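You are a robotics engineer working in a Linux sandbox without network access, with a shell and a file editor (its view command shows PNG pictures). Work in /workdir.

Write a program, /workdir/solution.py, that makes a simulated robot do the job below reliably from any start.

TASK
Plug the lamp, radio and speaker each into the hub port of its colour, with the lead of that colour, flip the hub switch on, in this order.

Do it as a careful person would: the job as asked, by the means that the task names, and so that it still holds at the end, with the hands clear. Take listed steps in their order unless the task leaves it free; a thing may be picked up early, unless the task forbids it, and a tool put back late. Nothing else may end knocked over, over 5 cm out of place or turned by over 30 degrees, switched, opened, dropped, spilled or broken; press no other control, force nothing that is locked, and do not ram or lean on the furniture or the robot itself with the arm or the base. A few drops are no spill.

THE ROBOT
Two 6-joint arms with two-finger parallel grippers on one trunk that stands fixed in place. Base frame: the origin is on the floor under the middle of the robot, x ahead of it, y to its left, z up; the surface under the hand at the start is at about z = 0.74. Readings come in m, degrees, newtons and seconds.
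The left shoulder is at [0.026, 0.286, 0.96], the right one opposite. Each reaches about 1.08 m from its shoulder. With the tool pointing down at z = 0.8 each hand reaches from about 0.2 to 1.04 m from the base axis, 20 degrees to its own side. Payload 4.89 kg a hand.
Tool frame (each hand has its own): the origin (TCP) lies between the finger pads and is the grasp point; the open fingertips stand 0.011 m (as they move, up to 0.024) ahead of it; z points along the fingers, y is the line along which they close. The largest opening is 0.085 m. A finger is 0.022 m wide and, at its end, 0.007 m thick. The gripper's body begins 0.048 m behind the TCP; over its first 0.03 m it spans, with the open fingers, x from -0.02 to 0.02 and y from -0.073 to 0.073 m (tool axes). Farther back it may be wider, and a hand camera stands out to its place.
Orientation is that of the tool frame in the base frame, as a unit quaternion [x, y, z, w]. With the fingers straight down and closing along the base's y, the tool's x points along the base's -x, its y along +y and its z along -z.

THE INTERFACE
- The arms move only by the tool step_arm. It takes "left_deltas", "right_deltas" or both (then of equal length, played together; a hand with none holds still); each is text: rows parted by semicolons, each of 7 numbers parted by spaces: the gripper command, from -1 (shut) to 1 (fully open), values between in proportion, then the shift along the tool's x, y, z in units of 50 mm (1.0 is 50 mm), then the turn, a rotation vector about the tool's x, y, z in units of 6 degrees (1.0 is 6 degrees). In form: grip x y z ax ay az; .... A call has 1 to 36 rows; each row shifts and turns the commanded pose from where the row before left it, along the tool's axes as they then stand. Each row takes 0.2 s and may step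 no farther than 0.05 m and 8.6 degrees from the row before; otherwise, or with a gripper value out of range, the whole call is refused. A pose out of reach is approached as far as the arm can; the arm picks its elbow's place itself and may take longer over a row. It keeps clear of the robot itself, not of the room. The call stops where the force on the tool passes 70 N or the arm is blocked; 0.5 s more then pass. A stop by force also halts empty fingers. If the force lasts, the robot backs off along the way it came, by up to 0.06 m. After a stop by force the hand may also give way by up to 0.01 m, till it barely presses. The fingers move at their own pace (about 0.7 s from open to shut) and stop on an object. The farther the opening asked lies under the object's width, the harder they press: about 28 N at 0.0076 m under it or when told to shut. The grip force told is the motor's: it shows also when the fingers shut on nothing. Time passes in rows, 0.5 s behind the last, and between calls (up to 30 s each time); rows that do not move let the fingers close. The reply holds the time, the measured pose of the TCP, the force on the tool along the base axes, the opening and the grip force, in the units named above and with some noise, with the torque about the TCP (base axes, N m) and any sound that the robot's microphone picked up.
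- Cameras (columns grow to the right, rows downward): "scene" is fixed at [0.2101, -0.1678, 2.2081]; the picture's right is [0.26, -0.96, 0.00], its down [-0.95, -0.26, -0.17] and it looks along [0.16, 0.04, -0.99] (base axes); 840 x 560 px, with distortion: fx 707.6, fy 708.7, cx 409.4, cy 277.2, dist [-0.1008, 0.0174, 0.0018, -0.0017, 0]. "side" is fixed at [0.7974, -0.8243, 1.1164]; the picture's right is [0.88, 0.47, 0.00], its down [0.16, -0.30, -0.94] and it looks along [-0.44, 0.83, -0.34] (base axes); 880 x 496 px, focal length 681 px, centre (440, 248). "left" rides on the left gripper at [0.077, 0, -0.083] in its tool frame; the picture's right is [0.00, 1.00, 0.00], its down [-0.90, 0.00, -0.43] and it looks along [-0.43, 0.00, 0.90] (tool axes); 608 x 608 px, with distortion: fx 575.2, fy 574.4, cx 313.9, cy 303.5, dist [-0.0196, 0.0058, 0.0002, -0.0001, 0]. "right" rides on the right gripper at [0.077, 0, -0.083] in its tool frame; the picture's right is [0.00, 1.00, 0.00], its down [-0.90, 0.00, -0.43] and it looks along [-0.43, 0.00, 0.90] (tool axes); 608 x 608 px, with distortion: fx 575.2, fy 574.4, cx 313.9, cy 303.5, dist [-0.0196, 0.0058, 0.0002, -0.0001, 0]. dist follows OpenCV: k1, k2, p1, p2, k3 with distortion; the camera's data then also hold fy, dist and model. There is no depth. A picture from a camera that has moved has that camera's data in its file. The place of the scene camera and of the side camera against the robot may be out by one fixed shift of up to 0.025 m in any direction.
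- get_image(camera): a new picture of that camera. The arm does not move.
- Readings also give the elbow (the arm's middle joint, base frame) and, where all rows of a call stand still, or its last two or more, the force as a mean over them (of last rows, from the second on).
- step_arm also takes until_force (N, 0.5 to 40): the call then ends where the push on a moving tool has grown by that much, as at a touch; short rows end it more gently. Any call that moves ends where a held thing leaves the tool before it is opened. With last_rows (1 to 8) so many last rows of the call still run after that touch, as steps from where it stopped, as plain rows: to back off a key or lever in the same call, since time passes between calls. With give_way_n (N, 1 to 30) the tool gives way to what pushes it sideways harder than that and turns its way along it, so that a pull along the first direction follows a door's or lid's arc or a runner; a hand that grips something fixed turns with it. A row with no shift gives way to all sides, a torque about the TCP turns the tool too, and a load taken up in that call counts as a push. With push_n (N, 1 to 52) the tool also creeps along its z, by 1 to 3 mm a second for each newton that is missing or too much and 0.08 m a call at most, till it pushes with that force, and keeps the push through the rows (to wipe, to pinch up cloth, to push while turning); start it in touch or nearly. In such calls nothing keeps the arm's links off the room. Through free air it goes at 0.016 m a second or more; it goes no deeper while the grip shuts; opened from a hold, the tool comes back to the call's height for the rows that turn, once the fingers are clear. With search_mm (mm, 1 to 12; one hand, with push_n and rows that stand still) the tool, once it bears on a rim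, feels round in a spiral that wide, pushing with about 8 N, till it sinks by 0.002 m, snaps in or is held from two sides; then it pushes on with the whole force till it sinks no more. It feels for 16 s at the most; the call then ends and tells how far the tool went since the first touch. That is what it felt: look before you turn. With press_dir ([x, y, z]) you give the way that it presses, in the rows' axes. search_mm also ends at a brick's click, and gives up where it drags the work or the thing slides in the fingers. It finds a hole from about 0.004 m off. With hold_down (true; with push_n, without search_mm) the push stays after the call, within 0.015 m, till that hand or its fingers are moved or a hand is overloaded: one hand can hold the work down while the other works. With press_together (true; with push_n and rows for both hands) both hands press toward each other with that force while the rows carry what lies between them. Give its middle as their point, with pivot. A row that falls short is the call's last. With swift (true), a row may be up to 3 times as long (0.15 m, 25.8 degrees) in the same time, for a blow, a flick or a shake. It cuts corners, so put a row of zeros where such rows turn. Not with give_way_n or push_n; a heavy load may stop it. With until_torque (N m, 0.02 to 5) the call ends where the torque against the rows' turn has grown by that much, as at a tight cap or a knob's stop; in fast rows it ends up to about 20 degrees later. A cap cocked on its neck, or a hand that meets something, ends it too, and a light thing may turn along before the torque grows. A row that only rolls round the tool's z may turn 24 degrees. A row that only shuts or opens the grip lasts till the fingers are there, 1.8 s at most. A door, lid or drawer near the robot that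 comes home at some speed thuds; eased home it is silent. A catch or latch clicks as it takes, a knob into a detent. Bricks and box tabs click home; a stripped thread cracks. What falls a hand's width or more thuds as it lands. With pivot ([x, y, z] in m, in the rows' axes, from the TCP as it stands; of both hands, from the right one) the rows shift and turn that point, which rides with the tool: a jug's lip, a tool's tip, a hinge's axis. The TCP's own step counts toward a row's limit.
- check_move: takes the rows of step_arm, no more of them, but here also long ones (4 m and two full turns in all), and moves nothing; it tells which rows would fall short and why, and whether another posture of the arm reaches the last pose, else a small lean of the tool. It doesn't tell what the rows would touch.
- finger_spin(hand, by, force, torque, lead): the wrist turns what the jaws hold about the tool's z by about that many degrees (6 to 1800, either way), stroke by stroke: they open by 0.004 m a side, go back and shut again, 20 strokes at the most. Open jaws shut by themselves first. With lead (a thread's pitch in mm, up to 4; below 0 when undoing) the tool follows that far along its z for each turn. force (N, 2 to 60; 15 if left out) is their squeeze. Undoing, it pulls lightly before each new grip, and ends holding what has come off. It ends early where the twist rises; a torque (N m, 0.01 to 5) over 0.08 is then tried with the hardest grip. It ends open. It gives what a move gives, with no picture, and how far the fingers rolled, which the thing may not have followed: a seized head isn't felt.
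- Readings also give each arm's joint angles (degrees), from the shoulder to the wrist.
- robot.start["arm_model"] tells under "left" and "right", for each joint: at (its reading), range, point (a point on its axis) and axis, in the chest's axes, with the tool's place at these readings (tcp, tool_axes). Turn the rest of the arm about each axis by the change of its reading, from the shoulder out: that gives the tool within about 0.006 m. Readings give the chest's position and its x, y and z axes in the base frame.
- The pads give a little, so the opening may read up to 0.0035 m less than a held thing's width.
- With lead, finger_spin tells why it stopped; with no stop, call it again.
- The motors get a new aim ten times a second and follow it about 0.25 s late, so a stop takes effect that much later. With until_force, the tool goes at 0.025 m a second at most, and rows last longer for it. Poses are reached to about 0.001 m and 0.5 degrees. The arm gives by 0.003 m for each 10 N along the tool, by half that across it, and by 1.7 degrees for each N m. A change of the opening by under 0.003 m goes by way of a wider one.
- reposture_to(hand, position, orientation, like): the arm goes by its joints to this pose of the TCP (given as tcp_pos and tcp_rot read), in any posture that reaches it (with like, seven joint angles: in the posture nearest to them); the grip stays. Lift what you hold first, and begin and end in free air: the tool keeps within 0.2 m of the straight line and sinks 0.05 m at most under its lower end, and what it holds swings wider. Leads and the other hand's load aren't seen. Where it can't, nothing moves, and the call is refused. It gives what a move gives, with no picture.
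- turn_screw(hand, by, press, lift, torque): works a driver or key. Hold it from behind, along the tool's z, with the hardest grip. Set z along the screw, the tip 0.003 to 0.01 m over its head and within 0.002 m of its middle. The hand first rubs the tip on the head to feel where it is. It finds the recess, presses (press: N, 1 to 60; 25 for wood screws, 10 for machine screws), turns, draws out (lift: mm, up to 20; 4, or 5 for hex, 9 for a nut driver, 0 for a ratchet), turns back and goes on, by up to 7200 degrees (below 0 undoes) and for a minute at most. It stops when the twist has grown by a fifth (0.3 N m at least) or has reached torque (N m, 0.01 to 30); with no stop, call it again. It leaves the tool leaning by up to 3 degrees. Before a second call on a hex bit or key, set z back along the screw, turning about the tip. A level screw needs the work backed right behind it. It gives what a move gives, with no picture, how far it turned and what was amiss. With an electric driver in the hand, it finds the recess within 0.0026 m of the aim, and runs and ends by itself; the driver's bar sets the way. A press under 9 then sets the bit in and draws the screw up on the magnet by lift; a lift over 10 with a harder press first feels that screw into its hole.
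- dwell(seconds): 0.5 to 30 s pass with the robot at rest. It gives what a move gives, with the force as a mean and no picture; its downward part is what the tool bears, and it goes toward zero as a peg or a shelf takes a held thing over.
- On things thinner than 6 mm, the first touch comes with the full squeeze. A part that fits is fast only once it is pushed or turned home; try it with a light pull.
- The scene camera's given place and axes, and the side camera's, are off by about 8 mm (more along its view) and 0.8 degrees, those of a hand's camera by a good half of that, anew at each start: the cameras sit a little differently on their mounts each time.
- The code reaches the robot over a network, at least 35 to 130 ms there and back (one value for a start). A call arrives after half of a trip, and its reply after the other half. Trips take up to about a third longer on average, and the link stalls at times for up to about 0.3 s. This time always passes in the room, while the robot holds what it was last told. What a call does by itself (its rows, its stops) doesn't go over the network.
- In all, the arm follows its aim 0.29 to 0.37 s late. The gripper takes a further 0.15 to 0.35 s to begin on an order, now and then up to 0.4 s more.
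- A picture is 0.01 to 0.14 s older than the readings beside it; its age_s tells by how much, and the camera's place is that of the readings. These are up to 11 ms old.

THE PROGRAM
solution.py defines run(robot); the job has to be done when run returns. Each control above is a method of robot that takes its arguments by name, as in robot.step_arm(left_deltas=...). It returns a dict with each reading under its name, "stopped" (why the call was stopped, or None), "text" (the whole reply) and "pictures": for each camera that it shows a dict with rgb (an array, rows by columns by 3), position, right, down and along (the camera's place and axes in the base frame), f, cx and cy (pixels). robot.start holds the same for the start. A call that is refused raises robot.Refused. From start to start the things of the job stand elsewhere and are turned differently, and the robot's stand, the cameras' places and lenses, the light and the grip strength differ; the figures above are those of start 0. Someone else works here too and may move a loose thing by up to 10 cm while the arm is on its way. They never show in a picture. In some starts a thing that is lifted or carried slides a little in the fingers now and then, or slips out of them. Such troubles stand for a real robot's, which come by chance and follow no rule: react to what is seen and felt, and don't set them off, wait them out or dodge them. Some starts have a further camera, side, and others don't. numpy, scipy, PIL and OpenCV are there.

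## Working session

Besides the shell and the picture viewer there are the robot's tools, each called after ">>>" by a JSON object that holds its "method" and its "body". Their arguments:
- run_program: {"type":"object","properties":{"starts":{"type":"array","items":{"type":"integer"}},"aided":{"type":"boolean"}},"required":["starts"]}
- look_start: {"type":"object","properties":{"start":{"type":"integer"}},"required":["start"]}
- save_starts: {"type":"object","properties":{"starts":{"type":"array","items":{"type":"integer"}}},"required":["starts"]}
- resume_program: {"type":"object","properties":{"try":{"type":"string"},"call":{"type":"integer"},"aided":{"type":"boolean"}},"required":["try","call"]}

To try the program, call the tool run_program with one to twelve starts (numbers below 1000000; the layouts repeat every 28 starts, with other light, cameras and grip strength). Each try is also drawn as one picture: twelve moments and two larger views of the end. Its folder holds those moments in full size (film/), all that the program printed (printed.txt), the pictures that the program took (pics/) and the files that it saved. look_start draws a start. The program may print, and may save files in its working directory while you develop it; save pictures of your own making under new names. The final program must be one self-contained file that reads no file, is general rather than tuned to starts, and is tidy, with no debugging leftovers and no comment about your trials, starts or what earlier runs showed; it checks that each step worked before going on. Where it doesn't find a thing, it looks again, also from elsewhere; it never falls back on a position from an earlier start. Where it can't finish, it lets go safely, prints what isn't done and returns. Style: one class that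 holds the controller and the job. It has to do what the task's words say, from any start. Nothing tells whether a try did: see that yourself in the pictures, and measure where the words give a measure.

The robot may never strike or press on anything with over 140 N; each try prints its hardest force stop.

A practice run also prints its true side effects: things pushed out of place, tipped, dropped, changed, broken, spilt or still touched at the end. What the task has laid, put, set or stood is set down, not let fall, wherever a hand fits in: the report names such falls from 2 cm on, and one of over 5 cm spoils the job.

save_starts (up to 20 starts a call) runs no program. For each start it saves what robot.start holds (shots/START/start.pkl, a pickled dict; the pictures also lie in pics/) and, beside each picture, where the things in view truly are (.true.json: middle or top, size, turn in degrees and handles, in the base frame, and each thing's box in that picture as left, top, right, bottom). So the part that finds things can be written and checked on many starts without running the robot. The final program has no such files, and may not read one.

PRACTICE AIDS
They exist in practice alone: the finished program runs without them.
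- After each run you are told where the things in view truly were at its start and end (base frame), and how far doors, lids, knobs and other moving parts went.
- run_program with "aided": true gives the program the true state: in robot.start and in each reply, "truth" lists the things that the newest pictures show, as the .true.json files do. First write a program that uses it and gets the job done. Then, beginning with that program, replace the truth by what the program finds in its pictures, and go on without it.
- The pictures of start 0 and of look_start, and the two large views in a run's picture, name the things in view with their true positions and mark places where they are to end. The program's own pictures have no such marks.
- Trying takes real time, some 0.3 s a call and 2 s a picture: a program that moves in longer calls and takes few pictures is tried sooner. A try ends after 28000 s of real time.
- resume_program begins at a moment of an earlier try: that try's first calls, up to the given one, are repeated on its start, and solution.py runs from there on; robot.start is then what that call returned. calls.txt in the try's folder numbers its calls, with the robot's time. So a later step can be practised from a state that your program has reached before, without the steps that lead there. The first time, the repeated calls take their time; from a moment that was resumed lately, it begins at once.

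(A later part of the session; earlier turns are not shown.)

>>> {"method": "run_program", "body": {"starts": [0,19,4,13], "aided": true}}

```text
start 0: the program ran to its end; ended at 244 s after 155 calls; force stops 0; side effects: ch lamp tipped; ch yellow c is still touched; ch yellow is still touched; picture: runs/013_start0/film.png
truly, at the start (base frame, m): short red lead middle [0.514, -0.132, 0.742]; red lead usb-a plug middle [0.509, 0.063, 0.744], turned -179.0 degrees; red lead usb-c plug middle [0.518, -0.324, 0.743], turned 1.0 degrees; short yellow lead middle [0.61, -0.125, 0.742]; yellow lead usb-a plug middle [0.58, 0.069, 0.744], turned -171.0 degrees; yellow lead usb-c plug middle [0.64, -0.314, 0.743], turned 9.0 degrees; short blue lead middle [0.448, 0.008, 0.742]; blue lead usb-a plug middle [0.48, 0.201, 0.744], turned 171.0 degrees; blue lead usb-c plug middle [0.417, -0.181, 0.743], turned -9.0 degrees; hub switch middle [0.645, -0.06, 0.772], turned to -12.0 degrees (shut -12.0, open 12.0); green cell middle [0.513, -0.41, 0.761], turned -90.0 degrees; green cell middle [0.558, -0.41, 0.761], turned 90.0 degrees; green cell middle [0.603, -0.41, 0.761], turned 90.0 degrees; red lamp middle [0.636, 0.179, 0.77], turned -100.0 degrees; cell rest middle [0.58, -0.41, 0.75], turned -90.0 degrees; green cell middle [0.648, -0.41, 0.761], turned -90.0 degrees
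truly, at the end (base frame, m): short red lead middle [0.561, 0.015, 0.767]; red lead usb-a plug middle [0.645, 0.06, 0.777], turned -90.0 degrees; red lead usb-c plug middle [0.506, 0.041, 0.757], turned -148.0 degrees; short yellow lead middle [0.689, -0.025, 0.802]; yellow lead usb-a plug middle [0.645, 0.02, 0.777], turned -91.0 degrees; yellow lead usb-c plug middle [0.754, -0.051, 0.829], turned -58.0 degrees; short blue lead middle [0.448, 0.008, 0.742]; blue lead usb-a plug middle [0.48, 0.201, 0.744], turned 171.0 degrees; blue lead usb-c plug middle [0.417, -0.181, 0.743], turned -9.0 degrees; hub switch middle [0.645, -0.06, 0.772], turned to -12.0 degrees (shut -12.0, open 12.0); yellow radio middle [0.751, -0.051, 0.766], turned -59.0 degrees; blue speaker middle [0.729, -0.184, 0.769], turned -81.0 degrees; red lamp middle [0.524, 0.01, 0.77], turned -149.0 degrees; green cell middle [0.513, -0.41, 0.761], turned -90.0 degrees; green cell middle [0.558, -0.41, 0.761], turned 90.0 degrees; green cell middle [0.603, -0.41, 0.761], turned 90.0 degrees
truly, parts that move: hub switch turns from -12 (shut) to 12 (open) degrees: -12 at the start, -12 to -12 on the way, -12 at the end
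yellow USB-C plug: the socket is not where it was
ended by KeyError('yellow')

start 19: the program ran to its end; ended at 193 s after 136 calls; force stops 0; side effects: none; picture: runs/013_start19/film.png
truly, at the start (base frame, m): short red lead middle [0.697, 0.152, 0.742]; red lead usb-a plug middle [0.722, 0.344, 0.744], turned 173.0 degrees; red lead usb-c plug middle [0.627, -0.015, 0.743], turned -47.0 degrees; short yellow lead middle [0.702, 0.053, 0.742]; yellow lead usb-a plug middle [0.718, 0.248, 0.744], turned 175.0 degrees; yellow lead usb-c plug middle [0.685, -0.138, 0.743], turned -5.0 degrees; short blue lead middle [0.545, 0.098, 0.742]; blue lead usb-a plug middle [0.484, 0.284, 0.744], turned -162.0 degrees; blue lead usb-c plug middle [0.604, -0.085, 0.743], turned 18.0 degrees; hub switch middle [0.745, 0.09, 0.772], turned to -12.0 degrees (shut -12.0, open 12.0); green cell middle [0.613, -0.26, 0.761], turned -90.0 degrees; green cell middle [0.658, -0.26, 0.761], turned 90.0 degrees; green cell middle [0.703, -0.26, 0.761], turned 90.0 degrees; cell rest middle [0.68, -0.26, 0.75], turned -90.0 degrees; red lamp middle [0.825, 0.297, 0.77], turned -94.0 degrees; green cell middle [0.748, -0.26, 0.761], turned -90.0 degrees
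truly, at the end (base frame, m): short red lead middle [0.69, 0.114, 0.744]; red lead usb-a plug middle [0.658, 0.275, 0.745], turned -113.0 degrees; red lead usb-c plug middle [0.61, -0.05, 0.743], turned -41.0 degrees; short yellow lead middle [0.704, 0.053, 0.742]; yellow lead usb-a plug middle [0.717, 0.248, 0.744], turned -180.0 degrees; yellow lead usb-c plug middle [0.685, -0.138, 0.743], turned -5.0 degrees; short blue lead middle [0.545, 0.098, 0.742]; blue lead usb-a plug middle [0.484, 0.284, 0.744], turned -162.0 degrees; blue lead usb-c plug middle [0.604, -0.085, 0.743], turned 18.0 degrees; hub switch middle [0.745, 0.09, 0.772], turned to -12.0 degrees (shut -12.0, open 12.0); red lamp middle [0.825, 0.297, 0.77], turned -94.0 degrees; yellow radio middle [0.742, -0.017, 0.766], turned -91.0 degrees; blue speaker middle [0.824, -0.013, 0.769], turned -70.0 degrees; battery case middle [0.645, -0.47, 0.751], turned -90.0 degrees; green cell middle [0.613, -0.26, 0.761], turned -90.0 degrees; green cell middle [0.658, -0.26, 0.761], turned 90.0 degrees
truly, parts that move: hub switch turns from -12 (shut) to 12 (open) degrees: -12 at the start, -12 to -12 on the way, -12 at the end
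ended by RuntimeError('the red USB-A plug could not be plugged in')

start 4: the program ran to its end; ended at 253 s after 163 calls; force stops 0; side effects: ch red c is still touched; ch red is still touched; picture: runs/013_start4/film.png
truly, at the start (base frame, m): short red lead middle [0.673, 0.044, 0.743]; red lead usb-a plug middle [0.724, 0.232, 0.744], turned 165.0 degrees; red lead usb-c plug middle [0.623, -0.141, 0.743], turned -12.0 degrees; short yellow lead middle [0.664, 0.026, 0.744]; yellow lead usb-a plug middle [0.653, 0.22, 0.744], turned -175.0 degrees; yellow lead usb-c plug middle [0.698, -0.162, 0.743], turned 11.0 degrees; short blue lead middle [0.666, -0.033, 0.742]; blue lead usb-a plug middle [0.702, 0.152, 0.747], turned -175.0 degrees; blue lead usb-c plug middle [0.619, -0.217, 0.743], turned -12.0 degrees; hub switch middle [0.745, -0.01, 0.772], turned to -12.0 degrees (shut -12.0, open 12.0); green cell middle [0.613, -0.36, 0.761], turned -90.0 degrees; green cell middle [0.658, -0.36, 0.761], turned 90.0 degrees; red lamp middle [0.831, 0.113, 0.77], turned -97.0 degrees; green cell middle [0.703, -0.36, 0.761], turned 90.0 degrees; cell rest middle [0.68, -0.36, 0.75], turned -90.0 degrees; green cell middle [0.748, -0.36, 0.761], turned -90.0 degrees
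truly, at the end (base frame, m): short red lead middle [0.773, 0.101, 0.805]; red lead usb-a plug middle [0.745, 0.11, 0.777], turned -90.0 degrees; red lead usb-c plug middle [0.834, 0.111, 0.838], turned 85.0 degrees; short yellow lead middle [0.701, 0.032, 0.756]; yellow lead usb-a plug middle [0.66, 0.212, 0.745], turned -156.0 degrees; yellow lead usb-c plug middle [0.696, -0.154, 0.743], turned 0.0 degrees; short blue lead middle [0.658, 0.008, 0.754]; blue lead usb-a plug middle [0.688, 0.166, 0.745], turned -148.0 degrees; blue lead usb-c plug middle [0.615, -0.167, 0.743], turned 0.0 degrees; hub switch middle [0.745, -0.01, 0.772], turned to -12.0 degrees (shut -12.0, open 12.0); red lamp middle [0.831, 0.113, 0.77], turned -97.0 degrees; yellow radio middle [0.834, -0.064, 0.766], turned -95.0 degrees; blue speaker middle [0.839, -0.178, 0.769], turned -93.0 degrees; green cell middle [0.613, -0.36, 0.761], turned -90.0 degrees; green cell middle [0.658, -0.36, 0.761], turned 90.0 degrees; cell rest middle [0.68, -0.36, 0.75], turned -90.0 degrees
truly, parts that move: hub switch turns from -12 (shut) to 12 (open) degrees: -12 at the start, -12 to -12 on the way, -12 at the end
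red USB-C plug: the fingers did not shut on it
red USB-C plug: a move was stopped: stopped in row 3 (right hand): the held thing left the tool; the commanded pose is now the measured one
red USB-C plug: a move was stopped: stopped in row 3 (right hand): the held thing left the tool; the commanded pose is now the measured one
red USB-C plug: the plug is not where it was
red USB-C plug: the socket is not where it was
ended by KeyError('red')

start 13: the program ran to its end; ended at 252 s after 155 calls; force stops 0; side effects: ch yellow c is still touched; ch yellow is still touched; picture: runs/013_start13/film.png
truly, at the start (base frame, m): short red lead middle [0.628, -0.037, 0.743]; red lead usb-a plug middle [0.59, 0.151, 0.744], turned -168.0 degrees; red lead usb-c plug middle [0.705, -0.209, 0.743], turned 28.0 degrees; short yellow lead middle [0.686, -0.003, 0.742]; yellow lead usb-a plug middle [0.741, 0.184, 0.744], turned 163.0 degrees; yellow lead usb-c plug middle [0.625, -0.186, 0.743], turned -19.0 degrees; short blue lead middle [0.481, -0.021, 0.742]; blue lead usb-a plug middle [0.434, 0.169, 0.744], turned -166.0 degrees; blue lead usb-c plug middle [0.526, -0.207, 0.743], turned 14.0 degrees; hub switch middle [0.645, 0.04, 0.772], turned to -12.0 degrees (shut -12.0, open 12.0); red lamp middle [0.634, 0.269, 0.77], turned -98.0 degrees; green cell middle [0.513, -0.31, 0.761], turned -90.0 degrees; green cell middle [0.558, -0.31, 0.761], turned 90.0 degrees; green cell middle [0.603, -0.31, 0.761], turned 90.0 degrees; cell rest middle [0.58, -0.31, 0.75], turned -90.0 degrees; green cell middle [0.648, -0.31, 0.761], turned -90.0 degrees
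truly, at the end (base frame, m): short red lead middle [0.622, 0.192, 0.78]; red lead usb-a plug middle [0.645, 0.16, 0.777], turned -90.0 degrees; red lead usb-c plug middle [0.637, 0.269, 0.807], turned -98.0 degrees; short yellow lead middle [0.698, 0.06, 0.815]; yellow lead usb-a plug middle [0.645, 0.12, 0.777], turned -89.0 degrees; yellow lead usb-c plug middle [0.754, 0.036, 0.829], turned -62.0 degrees; short blue lead middle [0.481, -0.021, 0.742]; blue lead usb-a plug middle [0.434, 0.169, 0.744], turned -166.0 degrees; blue lead usb-c plug middle [0.526, -0.207, 0.743], turned 14.0 degrees; hub switch middle [0.645, 0.04, 0.772], turned to -12.0 degrees (shut -12.0, open 12.0); yellow radio middle [0.751, 0.03, 0.766], turned -63.0 degrees; blue speaker middle [0.724, -0.098, 0.769], turned -97.0 degrees; red lamp middle [0.634, 0.269, 0.77], turned -98.0 degrees; green cell middle [0.513, -0.31, 0.761], turned -90.0 degrees; green cell middle [0.558, -0.31, 0.761], turned 90.0 degrees; battery case middle [0.545, -0.52, 0.751], turned -90.0 degrees
truly, parts that move: hub switch turns from -12 (shut) to 12 (open) degrees: -12 at the start, -12 to -12 on the way, -12 at the end
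yellow USB-C plug: the socket is not where it was
ended by KeyError('yellow')
```

```bash
cd /workdir && ls && wc -l src/*.py && cat src/p0_head.py src/p1_geometry.py src/p2_pictures.py
```

```text
dev
pics
runs
shots
solution.py
src
start0
v
   54 src/p0_head.py
  185 src/p1_geometry.py
  141 src/p2_pictures.py
   60 src/p3_hub.py
  210 src/p4_plugs.py
   44 src/p5_devices.py
  686 src/p6_job.py
 1380 total
"""Plug the lamp, the radio and the speaker into a USB hub, then switch the hub on."""
from functools import lru_cache
from itertools import product
from types import SimpleNamespace

import cv2
import numpy as np
from scipy.interpolate import interp1d
from scipy.ndimage import gaussian_filter1d
from scipy.optimize import least_squares
from scipy.spatial.transform import Rotation, Slerp

UP = np.array([0.0, 0.0, 1.0])
COMPASS = np.array([[np.cos(a), np.sin(a)] for a in np.linspace(0, 2 * np.pi, 48, endpoint=False)])
HANDS = ("left", "right")
MAX_OPENING = 0.085
HAND_BOXES = [((-0.020, -0.040, -0.100), (0.020, 0.040, -0.048)),
              ((-0.060, -0.040, -0.160), (0.045, 0.040, -0.080)),
              ((0.058, -0.020, -0.125), (0.105, 0.020, -0.072))]

COLOURS = {"red": SimpleNamespace(hue=1, spread=13, saturation=0.42, mix=(1.0, -0.8, -0.2)),
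           "yellow": SimpleNamespace(hue=47, spread=9, saturation=0.5, mix=(0.4, 0.6, -1.0)),
           "blue": SimpleNamespace(hue=220, spread=15, saturation=0.42, mix=(-0.8, -0.2, 1.0))}

# The hub's frame lies on its top, in the middle port; y runs toward the red port.
PORTS = {"red": 0.04, "yellow": 0.0, "blue": -0.04}
PATCH = (0.00885, 0.01285)
HUB_HEIGHT = 0.030
SWITCH = -0.080
HUB_BOXES = [((-0.025, -0.104, -0.03), (0.025, 0.064, 0.0)),
             ((-0.013, -0.128, -0.03), (0.013, 0.088, -0.023)),
             ((0.024, -0.090, -0.03), (0.054, -0.070, -0.010)),
             ((-0.014, SWITCH - 0.009, 0.0), (0.014, SWITCH + 0.009, 0.008))]

# A plug's frame lies in the front face of its body; z runs toward its tip, y across its width.
PLUGS = {"A": SimpleNamespace(body=(0.0080, 0.0152, 0.0180), shell=(0.0045, 0.0120, 0.0115), relief=0.0024),
         "C": SimpleNamespace(body=(0.0060, 0.0107, 0.0155), shell=(0.0025, 0.0080, 0.0068), relief=0.0021)}
ROUNDING = 0.0018
CABLE_RADIUS = 0.00175
LEAD_LENGTH = 0.355

# A device's frame lies in the socket on its top; y runs along the socket.
DEVICES = {"red": SimpleNamespace(name="lamp", height=0.060),
           "yellow": SimpleNamespace(name="radio", height=0.052),
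           "blue": SimpleNamespace(name="speaker", height=0.058)}
SOCKET_RIM = (0.0039, 0.0069)
DEVICE_HALF = (0.030, 0.029)

# Where to look from high above, in the hub's frame.
OVERVIEWS = [(-0.07, 0.09), (-0.07, -0.15), (0.09, 0.09), (0.09, -0.17), (-0.23, 0.08), (-0.23, -0.15), (-0.07, -0.32)]
PARKED = {"left": (0.42, 0.40, 1.05), "right": (0.42, -0.42, 1.05)}
OTHER = {"left": "right", "right": "left"}


# ---------------------------------------------------------------- geometry

def unit(v):
    v = np.asarray(v, float)
    return v / np.linalg.norm(v)


def turn(axis, by):
    """Rotation matrix about a unit axis."""
    x, y, z = axis
    k = np.array([[0, -z, y], [z, 0, -x], [-y, x, 0]])
    return np.eye(3) + np.sin(by) * k + (1 - np.cos(by)) * k @ k


def angle(u, v, axis):
    """Signed angle from u to v about a unit axis."""
    return np.arctan2(np.cross(u, v) @ axis, u @ v - (u @ axis) * (v @ axis))


def heading(degrees):
    return np.array([np.cos(np.radians(degrees)), np.sin(np.radians(degrees)), 0.0])


def bearing(v):
    return np.degrees(np.arctan2(v[1], v[0]))


def frame(origin, z, x):
    """4 x 4 pose with this z axis and its x axis as near to x as may be."""
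    z = unit(z)
    x = unit(x - z * (np.asarray(x) @ z))
    pose = np.eye(4)
    pose[:3] = np.stack([x, np.cross(z, x), z, origin], 1)
    return pose


def motion(shift=(0, 0, 0), rotvec=(0, 0, 0)):
    pose = np.eye(4)
    pose[:3, :3] = cv2.Rodrigues(np.array(rotvec, float))[0]
    pose[:3, 3] = shift
    return pose


def rotvec_of(pose):
    return Rotation.from_matrix(pose[:3, :3]).as_rotvec()


def inverse(pose):
    return np.linalg.inv(pose)


def place(pose, points):
    return np.asarray(points, float) @ pose[:3, :3].T + pose[:3, 3]


def shifted(pose, by):
    return motion(by) @ pose


def raised(pose, by):
    return shifted(pose, UP * by)


def apart(a, b):
    """Distance in m and angle in degrees between two poses."""
    between = inverse(a) @ b
    return np.linalg.norm(between[:3, 3]), np.degrees(np.linalg.norm(rotvec_of(between)))


def pointing_down(origin, side, lean=0.0):
    """Tool pose with the camera toward the bearing `side` and the fingers leaning that way."""
    h, a = heading(side), np.radians(lean)
    return frame(origin, h * np.sin(a) - UP * np.cos(a), h * np.cos(a) + UP * np.sin(a))


def box_corners(low, high):
    return np.array(list(product(*zip(low, high))), float)


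# ---------------------------------------------------------------- arm and gripper

def arm_from_model(model, chest, chest_axes):
    """The six joints of an arm in the base frame."""
    keep = [i for i, a in enumerate(model["axis"]) if np.linalg.norm(a) > 0.5]
    axes, tool = np.array(chest_axes), np.array(model["tool_axes"]) @ np.array(chest_axes)
    point = np.array(model["point"])[keep] @ axes + chest
    axis = np.array([unit(a) for a in np.array(model["axis"])[keep] @ axes])
    tool = frame(np.array(model["tcp"]) @ axes + chest, tool[2], tool[0])
    wrist = point[5] + axis[5] * ((point[4] - point[5]) @ axis[5])
    return SimpleNamespace(
        keep=keep, at=np.radians(model["at"])[keep], limits=np.radians(model["range"])[keep], point=point, axis=axis,
        tool=tool, wrist=wrist, hand_length=(tool[:3, 3] - wrist) @ tool[:3, 2])


def forward(arm, joints):
    pose = np.eye(4)
    for point, axis, change in zip(arm.point, arm.axis, joints - arm.at):
        link = motion(rotvec=axis * change)
        link[:3, 3] = point - link[:3, :3] @ point
        pose = pose @ link
    return pose @ arm.tool


def solve_arm(arm, pose, margin=4.0):
    """Joint angles for a tool pose in the arm's starting posture, or None."""
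    p, a, n = arm.point, arm.axis, arm.axis[1]
    wrist = pose[:3, 3] - pose[:3, 2] * arm.hand_length - p[0]
    offset = (arm.wrist - p[0]) @ n
    if np.hypot(*wrist[:2]) < abs(offset) + 0.1:
        return None

    def swing(v):
        return np.arctan2(v[1], v[0]) - np.arcsin(offset / np.hypot(*v[:2]))

    def flat(v):
        return v - n * (v @ n)

    d1 = (swing(wrist) - swing(arm.wrist - p[0])) * np.sign(a[0][2])
    back = turn(a[0], -d1)
    wrist, rot = back @ wrist + p[0], back @ pose[:3, :3]
    across = np.cross(n, rot[:, 2])
    if np.linalg.norm(across) < 0.25:
        return None
    fifth = unit(across) * np.sign(np.cross(n, arm.tool[:3, 2]) @ a[4])
    goal = flat(wrist - fifth * ((arm.wrist - p[3]) @ a[4]) - p[1])
    upper, fore = flat(p[2] - p[1]), flat(p[3] - p[2])
    cosine = (goal @ goal - upper @ upper - fore @ fore) / (2 * np.linalg.norm(upper) * np.linalg.norm(fore))
    if abs(cosine) >= np.cos(np.radians(4 * margin)):
        return None
    bend = angle(upper, fore, n)
    d3 = np.sign(bend) * np.arccos(cosine) - bend
    d2 = angle(upper + turn(n, d3) @ fore, goal, n)
    pitch = angle(a[4], fifth, n)
    rot = turn(n, -pitch) @ rot
    d5 = angle(arm.tool[:3, 2], rot[:, 2], a[4])
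    d6 = angle(arm.tool[:3, 0], turn(a[4], -d5) @ rot[:, 0], a[5])
    joints = arm.at + [d1, d2, d3 * np.sign(a[2] @ n), (pitch - d2 - d3) * np.sign(a[3] @ n), d5, d6]
    middle = arm.limits.mean(1)
    joints = middle + (joints - middle + np.pi) % (2 * np.pi) - np.pi
    room = np.minimum(joints - arm.limits[:, 0], arm.limits[:, 1] - joints)
    return joints if room.min() >= np.radians(margin) else None


def fingertip(opening):
    """How far the fingertips stand ahead of the TCP; they swing on links."""
    link = 0.0573
    return 0.0243 - link + np.sqrt(link ** 2 - (opening / 2 - 0.005) ** 2)


def finger_boxes(opening):
    """Pads, their backs and the links of both fingers, as (low, high) in the tool frame."""
    half, tip = opening / 2, fingertip(opening)
    parts = [(0.011, 0.0, 0.007, 0.0375, 0.0), (0.008, 0.007, 0.0135, 0.0375, 0.005),
             (0.019, 0.0, 0.016, 0.060, 0.034), (0.014, 0.016, 0.033, 0.060, 0.040),
             (0.014, 0.020, 0.045, 0.080, 0.056), (0.014, 0.030, 0.057, 0.100, 0.072)]
    boxes = []
    for (wide, inner, outer, rear, front), sign in product(parts, (-1, 1)):
        ys = sorted((sign * (half + inner), sign * min(half + outer, 0.075)))
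        boxes.append(((-wide, ys[0], tip - rear), (wide, ys[1], tip - front)))
    return boxes


@lru_cache(maxsize=None)
def hand_parts(millimetres):
    """For each part of the gripper, its camera and the wrist, points all over it in the tool frame."""
    parts = []
    for low, high in finger_boxes(millimetres / 1000) + HAND_BOXES:
        spacing = 0.004 if high[2] > 0 else 0.009
        grid = [np.linspace(a, b, int((b - a) / spacing) + 2) for a, b in zip(low, high)]
        block = np.stack(np.meshgrid(*grid), -1).reshape(-1, 3)
        parts.append(block[np.any(np.isclose(block, low) | np.isclose(block, high), axis=1)])
    return parts


def hand_points(opening):
    return np.vstack(hand_parts(round(opening * 1000)))


def row_text(start, end, opening):
    """One row of step_arm."""
    step = inverse(start) @ end
    numbers = [2 * opening / MAX_OPENING - 1, *step[:3, 3] / 0.05, *np.degrees(rotvec_of(step)) / 6]
    return " ".join(f"{number:.5f}" for number in numbers)


# ---------------------------------------------------------------- pictures

def make_view(picture, pose=None):
    """A picture with its camera, scaled so that the grey table comes out neutral and about 1."""
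    rgb = picture["rgb"].astype(np.float32)
    pixels = rgb[::4, ::4].reshape(-1, 3) + 1
    pixels = pixels[pixels.max(1) > 0.6 * np.percentile(pixels.max(1), 85)]
    greyness = pixels[:, 2] / pixels[:, 0]
    grey = pixels[(greyness > 0.5) & (greyness < 1.25) & (pixels[:, 1] < 1.2 * pixels[:, 0])]
    grey = grey if len(grey) > 200 else pixels
    greyness = grey[:, 2] / grey[:, 0]
    white = np.median(grey[greyness >= 0.93 * np.percentile(greyness, 80)], axis=0)
    image = (rgb / white).astype(np.float32)
    hue, saturation, value = cv2.split(cv2.cvtColor(cv2.GaussianBlur(image, (0, 0), 0.7), cv2.COLOR_RGB2HSV))
    masks = {name: (np.abs((hue - c.hue + 180) % 360 - 180) < c.spread) & (saturation > c.saturation)
             & (value * saturation > 0.16) for name, c in COLOURS.items()}
    if pose is None:
        pose = frame(picture["position"], picture["along"], picture["right"])
    return SimpleNamespace(
        image=image, masks=masks, value=value, saturation=saturation, pose=pose,
        focal=np.array([picture["f"], picture.get("fy", picture["f"])]),
        centre=np.array([picture["cx"], picture["cy"]]),
        dist=np.array(picture.get("dist", np.zeros(5)), float), blind=np.zeros(value.shape, bool),
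        hidden={}, outlines={})


def project(view, points, pose=None):
    local = place(inverse(view.pose if pose is None else pose), points)
    depth = np.maximum(local[..., 2], 1e-3)
    x, y = np.clip(local[..., 0] / depth, -1.5, 1.5), np.clip(local[..., 1] / depth, -1.5, 1.5)
    k1, k2, p1, p2, k3 = view.dist
    r2 = x * x + y * y
    radial = 1 + r2 * (k1 + r2 * (k2 + r2 * k3))
    bent = [x * radial + 2 * p1 * x * y + p2 * (r2 + 2 * x * x), y * radial + p1 * (r2 + 2 * y * y) + 2 * p2 * x * y]
    return np.stack(bent, -1) * view.focal + view.centre


def rays(view, pixels):
    flat = ((np.asarray(pixels, float) - view.centre) / view.focal).reshape(-1, 1, 2)
    flat = cv2.undistortPoints(flat, np.eye(3), view.dist).reshape(-1, 2)
    return np.column_stack([flat, np.ones(len(flat))]) @ view.pose[:3, :3].T


def on_level(view, pixels, height):
    """Where the rays through these pixels meet a level plane."""
    ray, eye = rays(view, pixels), view.pose[:3, 3]
    return eye + ray * ((height - eye[2]) / np.minimum(ray[:, 2], -1e-3))[:, None]


def level_scale(view, height):
    """Pixels per metre on a level plane, in the middle of the picture."""
    return view.focal[0] * -view.pose[2, 2] / (view.pose[2, 3] - height)


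def sample(layer, pixels, outside=0.0):
    """Interpolated values of a picture layer at any array of pixels."""
    pixels = np.asarray(pixels, np.float32)
    grid = pixels if pixels.ndim == 3 else pixels.reshape(-1, 1, 2)
    values = cv2.remap(layer.astype(np.float32), grid, None, cv2.INTER_LINEAR, borderValue=(outside,) * 3)
    return values.reshape(pixels.shape[:-1] + layer.shape[2:])


def level_grid(centre, half, step):
    """Points of a level square; the first index runs along x, the second along y."""
    span = np.arange(-half, half + step / 2, step)
    return np.stack(np.meshgrid(span, span, [0.0], indexing="ij"), -1)[:, :, 0] + centre


def outline_mask(view, solids, nearer_than=np.inf):
    """The pixels that convex solids cover."""
    mask = np.zeros(view.value.shape, np.uint8)
    for points in solids:
        depth = place(inverse(view.pose), points)[:, 2]
        points = points[(depth > 0.015) & (depth < nearer_than)]
        if len(points) > 2:
            cv2.fillConvexPoly(mask, cv2.convexHull(np.round(project(view, points)).astype(np.int32)), 1)
    return mask > 0


def disc(radius):
    return cv2.getStructuringElement(cv2.MORPH_ELLIPSE, (2 * int(round(radius)) + 1,) * 2)


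def grown(mask, radius):
    return cv2.dilate(mask.astype(np.uint8), disc(radius)) > 0


def opened(mask, radius):
    return cv2.morphologyEx(mask.astype(np.uint8), cv2.MORPH_OPEN, disc(radius)) > 0


def closed(mask, radius):
    return cv2.morphologyEx(mask.astype(np.uint8), cv2.MORPH_CLOSE, disc(radius)) > 0


def blobs(mask, least=1):
    count, labels, stats, _ = cv2.connectedComponentsWithStats(mask.astype(np.uint8))
    return [labels == i for i in range(1, count) if stats[i, cv2.CC_STAT_AREA] >= least]


def tint(view, colour):
    """How strongly each pixel shows this colour; any grey gives zero."""
    return view.image @ np.array(COLOURS[colour].mix, np.float32)


def coloured(view):
    """Pixels of any strong colour."""
    return (view.saturation > 0.4) & (view.saturation * view.value > 0.15) & ~view.blind


def find_edges(layer, pixels, normals, reach, least):
    """Along each outward normal, how far off the layer falls most steeply, and whether it falls clearly."""
    steps = np.arange(-reach - 3, reach + 3.01, 0.5)
    profile = sample(layer, pixels[:, None] + steps[None, :, None] * normals[:, None])
    slope = -gaussian_filter1d(profile, 1.6, axis=1, order=1)
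    rows, inner = np.arange(len(pixels)), slice(6, len(steps) - 6)
    best = 6 + np.argmax(slope[:, inner] * (1 - 0.3 * (steps[inner] / reach) ** 2), axis=1)
    before, peak, after = slope[rows, best - 1], slope[rows, best], slope[rows, best + 1]
    nudge = np.clip((before - after) / (2 * np.minimum(before - 2 * peak + after, -1e-9)), -1, 1)
    inside, outside = profile[rows, best - 5], profile[rows, best + 5]
    return steps[best] + 0.5 * nudge, (inside - outside > least) & (outside < 0.6 * inside)


def rim_points(half_x, half_y, each=12):
    """Points on the sides of a level rectangle and their outward directions."""
    along = np.linspace(-0.75, 0.75, each)[:, None]
    sides = np.array([[1, 0, 0], [0, 1, 0], [-1, 0, 0], [0, -1, 0]], float)
    points = [(out + along * np.cross(UP, out)) * [half_x, half_y, 0] for out in sides]
    return np.vstack(points), np.repeat(sides, each, axis=0)


def rim_edges(view, layer, points, outward, reach, least):
    """Measured edge pixels for the rim of a level shape, their normals and which of them are good."""
    pixels = project(view, points)
    tangent = project(view, points + 1e-4 * np.cross(UP, outward)) - pixels
    normals = tangent[:, ::-1] * [1, -1] / np.linalg.norm(tangent, axis=1)[:, None]
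    normals *= np.sign(np.sum(normals * (project(view, points + 1e-4 * outward) - pixels), axis=1))[:, None]
    offset, good = find_edges(layer, pixels, normals, reach, least)
    return pixels + offset[:, None] * normals, normals, good & (sample(view.blind, pixels, 1.0) < 0.1)
```

```bash
cd /workdir && cat src/p3_hub.py src/p4_plugs.py src/p5_devices.py
```

```text
# ---------------------------------------------------------------- hub

def find_hub(view, height):
    """The hub's pose if its three coloured ports are in view, and their pixels."""
    spots = {}
    for colour in PORTS:
        spots[colour] = []
        metres = np.linalg.norm(on_level(view, [view.centre], height)[0] - view.pose[:3, 3]) / view.focal[0]
        solid = opened(closed(view.masks[colour], 0.003 / metres), 0.003 / metres)
        for blob in blobs(solid, 12):
            hull = cv2.convexHull(np.argwhere(blob)[:, ::-1].astype(np.int32))[:, 0]
            middle, size, _ = cv2.minAreaRect(on_level(view, hull, height)[:, :2].astype(np.float32))
            if 0.010 < min(size) < 0.024 and 0.018 < max(size) < 0.033:
                spots[colour].append(np.array([*middle, height]))
    best, found = 0.012, None
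    for red, yellow, blue in product(*spots.values()):
        length = np.linalg.norm(red - blue)
        miss = 2 * np.linalg.norm((red + blue) / 2 - yellow) + 0.7 * abs(length - PORTS["red"] + PORTS["blue"])
        if miss < best:
            best, found = miss, np.array([red, yellow, blue])
    if found is None:
        return None, None
    return frame(found.mean(0), UP, np.cross(found[0] - found[2], UP)), project(view, found)


def fit_cameras(sightings, hub):
    """The hub's pose and each hand camera's offset on its mount, from (hand, view, port pixels)."""
    middles = np.array([[0, y, 0] for y in PORTS.values()])
    rim, outward = rim_points(*PATCH)

    def unpack(x):
        mounts = {hand: motion(x[4 + 6 * i:7 + 6 * i], x[7 + 6 * i:10 + 6 * i]) for i, hand in enumerate(HANDS)}
        return hub @ motion(x[:3], (0, 0, x[3])), mounts

    def misses(x, edges):
        pose, mounts = unpack(x)
        parts = [x[4:] / np.tile(np.repeat([0.01, 0.02], 3), 2)]
        for hand, view, camera, points, pixels, normals in edges:
            miss = project(view, place(pose, points), camera @ mounts[hand]) - pixels
            parts.append(miss.ravel() if normals is None else np.sum(miss * normals, axis=1))
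        return np.concatenate(parts)

    x = np.zeros(16)
    cameras = [view.pose for _, view, _ in sightings]
    edges = [(hand, view, view.pose, middles, pixels, None) for hand, view, pixels in sightings]
    for reach in (6, 3, None):
        fit = least_squares(misses, x, args=(edges,), x_scale=1e-3, loss="soft_l1")
        x = fit.x
        pose, mounts = unpack(x)
        if reach is None:
            return pose, mounts, np.sqrt(np.mean(np.minimum(fit.fun ** 2, 9)))
        edges = []
        for ((hand, view, _), camera), (colour, y) in product(zip(sightings, cameras), PORTS.items()):
            view.pose = camera @ mounts[hand]
            points = rim + [0, y, 0]
            pixels, normals, good = rim_edges(view, tint(view, colour), place(pose, points),
                                              outward @ pose[:3, :3].T, reach, 0.15)
            edges.append((hand, view, camera, points[good], pixels[good], normals[good]))


# ---------------------------------------------------------------- plugs

def plug_parts(kind):
    """Body, strain relief and shell of a plug, each as points and a radius round their hull."""
    plug = PLUGS[kind]
    x, y, length = plug.body[0] / 2 - ROUNDING, plug.body[1] / 2 - ROUNDING, plug.body[2]
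    body = box_corners((-x, -y, ROUNDING - length), (x, y, -ROUNDING))
    relief = np.array([[0, 0, -length], [0, 0, -length - 0.014]])
    x, y = plug.shell[0] / 2, plug.shell[1] / 2
    return (body, ROUNDING), (relief, plug.relief), (box_corners((-x, -y, 0), (x, y, plug.shell[2])), 0.0)


def body_middle(kind, pose):
    return place(pose, (0, 0, -PLUGS[kind].body[2] / 2))


def plug_tip(kind, pose):
    return place(pose, (0, 0, PLUGS[kind].shell[2]))


def pixels_per_metre(view, point):
    return view.focal[0] / max(place(inverse(view.pose), point)[2], 0.02)


def part_distances(view, kind, pose, pixels):
    """How far these pixels lie outside the outline of each part of a plug, in pixels."""
    scale, distances = pixels_per_metre(view, pose[:3, 3]), []
    for points, radius in plug_parts(kind):
        corners = project(view, place(pose, points))
        sides = corners[1:] - corners[0]
        sides = sides[:, ::-1] * [1, -1] / (np.linalg.norm(sides, axis=1)[:, None] + 1e-9)
        ways = np.vstack([sides, -sides, COMPASS]).T
        distances.append((pixels @ ways - (corners @ ways).max(0)).max(1) - radius * scale)
    return distances


def colour_distance(view, kind, pose, pixels):
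    """How far these pixels lie outside the coloured part of a plug, of which the shell may hide some."""
    body, relief, shell = part_distances(view, kind, pose, pixels)
    if place(inverse(pose), view.pose[:3, 3])[2] > 0:
        body = np.maximum(body, -shell)
    return np.minimum(body, relief)


def hidden(view, colour):
    """Pixels where something else may hide this colour."""
    if colour not in view.hidden:
        others = np.any([mask for name, mask in view.masks.items() if name != colour], axis=0)
        view.hidden[colour] = view.blind | grown(others, 3)
    return view.hidden[colour]


def colour_outline(view, colour):
    """The pixels along the outlines of everything in this colour."""
    if colour not in view.outlines:
        lines, _ = cv2.findContours(closed(view.masks[colour], 1).astype(np.uint8), cv2.RETR_LIST, cv2.CHAIN_APPROX_NONE)
        pixels = np.vstack([line[:, 0] for line in lines] + [np.zeros((0, 2), int)])
        inside = np.all((pixels > 1) & (pixels < np.array(view.value.shape[::-1]) - 2), axis=1)
        view.outlines[colour] = pixels[inside & ~hidden(view, colour)[pixels[:, 1], pixels[:, 0]]].astype(float)
    return view.outlines[colour]


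def key_on_plug(view, colour, kind, pose):
    """Mask the colour by how strong it is on this plug, which sheen or shade may have changed."""
    strength = cv2.GaussianBlur(tint(view, colour), (0, 0), 0.7)
    body = outline_mask(view, [place(pose, plug_parts(kind)[0][0])]) & ~view.blind
    if body.any():
        others = [mask for name, mask in view.masks.items() if name != colour]
        level = max(0.5 * np.percentile(strength[body], 60), 0.06)
        view.masks[colour] = (strength > level) & (view.saturation > 0.22) & ~np.any(others, axis=0)
        view.outlines.pop(colour, None)


def fit_plug(views, colour, kind, guess, across, spread):
    """The pose whose outline fits the pictures best.

    `spread` is how far the guess may be off: in mm square to `across`, along it and along the plug,
    then in degrees about these three axes.
    """
    spread = np.r_[np.array(spread[:3]) / 1000, np.radians(spread[3:])]
    middle = frame(body_middle(kind, guess), guess[:3, 2], np.cross(across, guess[:3, 2]))
    offset = inverse(middle) @ guess

    def unpack(x):
        return middle @ motion(x[:3] * spread[:3], x[3:6] * spread[3:]) @ offset

    def misses(x, outlines, soft):
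        pose = unpack(x)
        miss = np.concatenate([colour_distance(view, kind, pose, pixels) for view, pixels in zip(views, outlines)])
        miss -= 0.6 * x[6]
        return np.r_[np.sign(miss) * soft * np.sqrt(np.log1p((miss / soft) ** 2)), 2 * x]

    x = np.zeros(7)
    for reach, soft in ((0.006, 5.0), (0.0025, 2.0), (0.001, 1.0)):
        outlines, pose = [], unpack(x)
        for view in views:
            pixels, scale = colour_outline(view, colour), pixels_per_metre(view, pose[:3, 3])
            pixels = pixels[part_distances(view, kind, pose, pixels)[0] < 0.006 * scale]
            outlines.append(pixels[np.abs(colour_distance(view, kind, pose, pixels)) < reach * scale + 1.5])
        x = least_squares(misses, x, args=(outlines, soft), max_nfev=6, xtol=1e-3, ftol=1e-3).x
    return unpack(x)


def plug_match(view, colour, kind, pose):
    """From 0 to 1, how well the colour fills the plug's outline and keeps out of its surroundings."""
    scale = pixels_per_metre(view, pose[:3, 3])
    middle = project(view, body_middle(kind, pose))
    pixels = middle + level_grid(np.zeros(3), 0.017, 0.0007)[..., :2].reshape(-1, 2) * scale
    seen = sample(hidden(view, colour), pixels, 1.0) < 0.5
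    filled = sample(view.masks[colour], pixels) > 0.5
    body = part_distances(view, kind, pose, pixels)[0]
    distance = colour_distance(view, kind, pose, pixels)
    inside, near = (distance < -0.7) & (body < 0.006 * scale), (distance > 0.7) & (body < 0.003 * scale + 1)
    if np.sum(inside & seen) < 0.25 * np.sum(inside):
        return 0.0
    return np.sum(filled & inside & seen) / np.sum((inside | near & filled) & seen)


def lying_plug(kind, middle, toward, table, on_edge=False):
    """The pose of a plug that lies on a level with the middle of its body here."""
    thick, wide, long = PLUGS[kind].body
    origin = np.array([middle[0], middle[1], table + (wide if on_edge else thick) / 2]) + heading(toward) * long / 2
    return frame(origin, heading(toward), heading(toward + 90) if on_edge else UP)


def mean_match(views, colour, kind, pose):
    return np.mean([plug_match(view, colour, kind, pose) for view in views])


def fit_lying(views, colour, kind, guess, level):
    """A plug's pose on a level: flat on it, unless a tilted or raised one fits clearly better."""
    across = np.cross(guess[:3, 2], UP)
    free = fit_plug(views, colour, kind, guess, across, (2, 4, 4, 15, 8, 15))
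    flat = lying_plug(kind, body_middle(kind, free), bearing(free[:3, 2]), level, abs(free[2, 0]) < 0.7)
    flat = fit_plug(views, colour, kind, flat, across, (0.1, 4, 4, 15, 0.3, 0.3))
    return flat if mean_match(views, colour, kind, flat) > mean_match(views, colour, kind, free) - 0.025 else free


def fit_held(views, colour, kind, guess, across):
    """A plug's pose between the pads: the guess, unless it has plainly slid."""
    for view in views:
        key_on_plug(view, colour, kind, guess)
    spread = (2, 0.6, 2, 1.5, 5, 1.5)
    fit = fit_plug(views, colour, kind, guess, across, spread)
    if np.linalg.norm(body_middle(kind, fit) - body_middle(kind, guess)) < 0.002 and apart(fit, guess)[1] < 7:
        return guess
    axes = guess[:3, 2], np.cross(across, guess[:3, 2])
    fits = [fit_plug(views, colour, kind, shifted(guess, axis * by), across, spread)
            for axis, by in product(axes, (-0.005, 0.005))]
    return max([guess, fit] + fits, key=lambda pose: mean_match(views, colour, kind, pose))


def between_pads(plug):
    """A plug's pose in the tool frame, once the pads have centred it and turned it parallel to them."""
    axis = plug[:3, 2] * [1, 0, 1]
    if abs(plug[1, 0]) > abs(plug[1, 1]):
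        return frame(plug[:3, 3] * [1, 0, 1], axis, plug[:3, 0] * [0, 1, 0])
    return frame(plug[:3, 3] * [1, 0, 1], axis, np.cross(plug[:3, 1] * [0, 1, 0], axis))


def width_along(size, plug, way):
    """The side of a plug's body or shell that lies more nearly along this direction."""
    return size[int(abs(plug[:3, 1] @ way) > abs(plug[:3, 0] @ way))]


def find_plugs(view, colour, table, ignore):
    """All plugs of this colour that lie in view, the best match first."""
    scale = level_scale(view, table)
    mask = view.masks[colour] & ~ignore
    mask = closed(mask, max(1, 0.0008 * scale)) | closed(mask, 0.003 * scale) & hidden(view, colour) & ~view.blind
    found = []
    for blob in blobs(opened(mask, 0.0026 * scale), 10):
        spots = on_level(view, np.argwhere(blob)[:, ::-1], table + 0.004)
        size = cv2.minAreaRect(spots[:, :2].astype(np.float32))[1]
        if min(size) > 0.028 or max(size) < 0.008 or max(size) > 0.07:
            continue
        depth = cv2.distanceTransform(blob.astype(np.uint8), cv2.DIST_L2, 3)[blob]
        middle = spots[depth > 0.8 * depth.max()].mean(0)
        tails = mask & grown(blob, 0.006 * scale) & ~grown(blob, 0.0015 * scale)
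        guesses = []
        for tail in sorted(blobs(tails, 4), key=np.sum)[-3:]:
            toward = bearing(middle - on_level(view, [np.argwhere(tail).mean(0)[::-1]], table + 0.004)[0])
            for kind, on_edge in product(PLUGS, (False, True)):
                pose = lying_plug(kind, middle, toward, table, on_edge)
                guesses.append(SimpleNamespace(kind=kind, pose=pose, match=plug_match(view, colour, kind, pose)))
        fits = [guess for guess in sorted(guesses, key=lambda guess: -guess.match)[:3] if guess.match > 0.55]
        for fit in fits:
            fit.pose = fit_plug([view], colour, fit.kind, fit.pose, np.cross(fit.pose[:3, 2], UP), (1, 4, 4, 15, 4, 8))
            fit.match = plug_match(view, colour, fit.kind, fit.pose) - 0.03 * abs(fit.pose[2, 1])
        if fits:
            found.append(max(fits, key=lambda fit: fit.match))
    return sorted(found, key=lambda fit: -fit.match)


def cable_spots(mask, scale):
    """Pixels every few mm along a cable, each with the cable's direction in the picture."""
    thin = mask & ~grown(opened(mask, 0.0032 * scale), 0.004 * scale)
    pixels, spots = np.argwhere(thin)[:, ::-1].astype(float), []
    free = np.ones(len(pixels), bool)
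    while free.any():
        distance = np.linalg.norm(pixels - pixels[np.argmax(free)], axis=1)
        free &= distance > 0.005 * scale
        near = pixels[distance < 0.009 * scale]
        if len(near) > 8:
            extent, axes = np.linalg.eigh(np.cov(near.T))
            if extent[1] > max(5 * extent[0], (0.003 * scale) ** 2):
                spots.append((near.mean(0), axes[:, 1]))
    return spots


# ---------------------------------------------------------------- devices

def fit_socket(view, guess):
    """The pose of a device's socket from the edges of its bright rim, or None."""
    rim, outward = rim_points(*SOCKET_RIM)
    scale, pose = pixels_per_metre(view, guess[:3, 3]), guess
    for reach in (0.0014, 0.0007):
        pixels, normals, good = rim_edges(view, view.value, place(pose, rim), outward @ pose[:3, :3].T,
                                          round(reach * scale + 0.5), 0.12)
        if np.sum(good.reshape(4, -1).sum(1) >= 4) < 3:
            return None

        def misses(x):
            miss = project(view, place(pose @ motion((x[0], x[1], 0), (0, 0, x[2])), rim + outward * x[3])) - pixels
            return np.r_[np.sum(miss * normals, axis=1)[good], x[3] / 0.0002]

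        x = least_squares(misses, np.zeros(4), x_scale=(1e-3, 1e-3, 0.1, 1e-3), loss="soft_l1", f_scale=0.5).x
        fitting = np.sum(np.abs(misses(x)) < 1.0)
        pose = pose @ motion((x[0], x[1], 0), (0, 0, x[2]))
    return pose if fitting > 0.55 * len(rim) else None


def find_sockets(view, colour, table, ignore):
    """Free sockets in view: bright rims on the dark top of a block in this colour."""
    height = table + DEVICES[colour].height
    scale = level_scale(view, height)
    around = cv2.morphologyEx(view.value, cv2.MORPH_OPEN, np.ones((int(0.013 * scale) | 1,) * 2, np.uint8))
    bright = (view.value > 1.5 * around + 0.08) & (view.saturation < 0.35) & (around < 0.62) & ~view.blind & ~ignore
    found = []
    for blob in blobs(closed(bright, max(1, 0.0005 * scale)), 30e-6 * scale ** 2):
        hull = cv2.convexHull(np.argwhere(blob)[:, ::-1].astype(np.int32))[:, 0]
        middle, size, turned = cv2.minAreaRect(on_level(view, hull, height)[:, :2].astype(np.float32))
        if not (0.0055 < min(size) < 0.0105 and 0.011 < max(size) < 0.0175):
            continue
        pose = frame(np.array([*middle, height]), UP, heading(turned + 90 * (size[0] > size[1])))
        top = project(view, place(pose, rim_points(0.012, 0.016)[0]))
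        block = outline_mask(view, [place(pose, box_corners((-0.03, -0.032, table - height), (0.03, 0.032, 0)))])
        solid = {name: np.sum(mask & block) for name, mask in view.masks.items()}
        dark = sample(view.value, top, 1.0) < 0.7 * np.median(view.value[blob])
        if dark.mean() > 0.7 and solid[colour] == max(solid.values()) and solid[colour] > 100e-6 * scale ** 2:
            found.append(fit_socket(view, pose))
    return [pose for pose in found if pose is not None]
```

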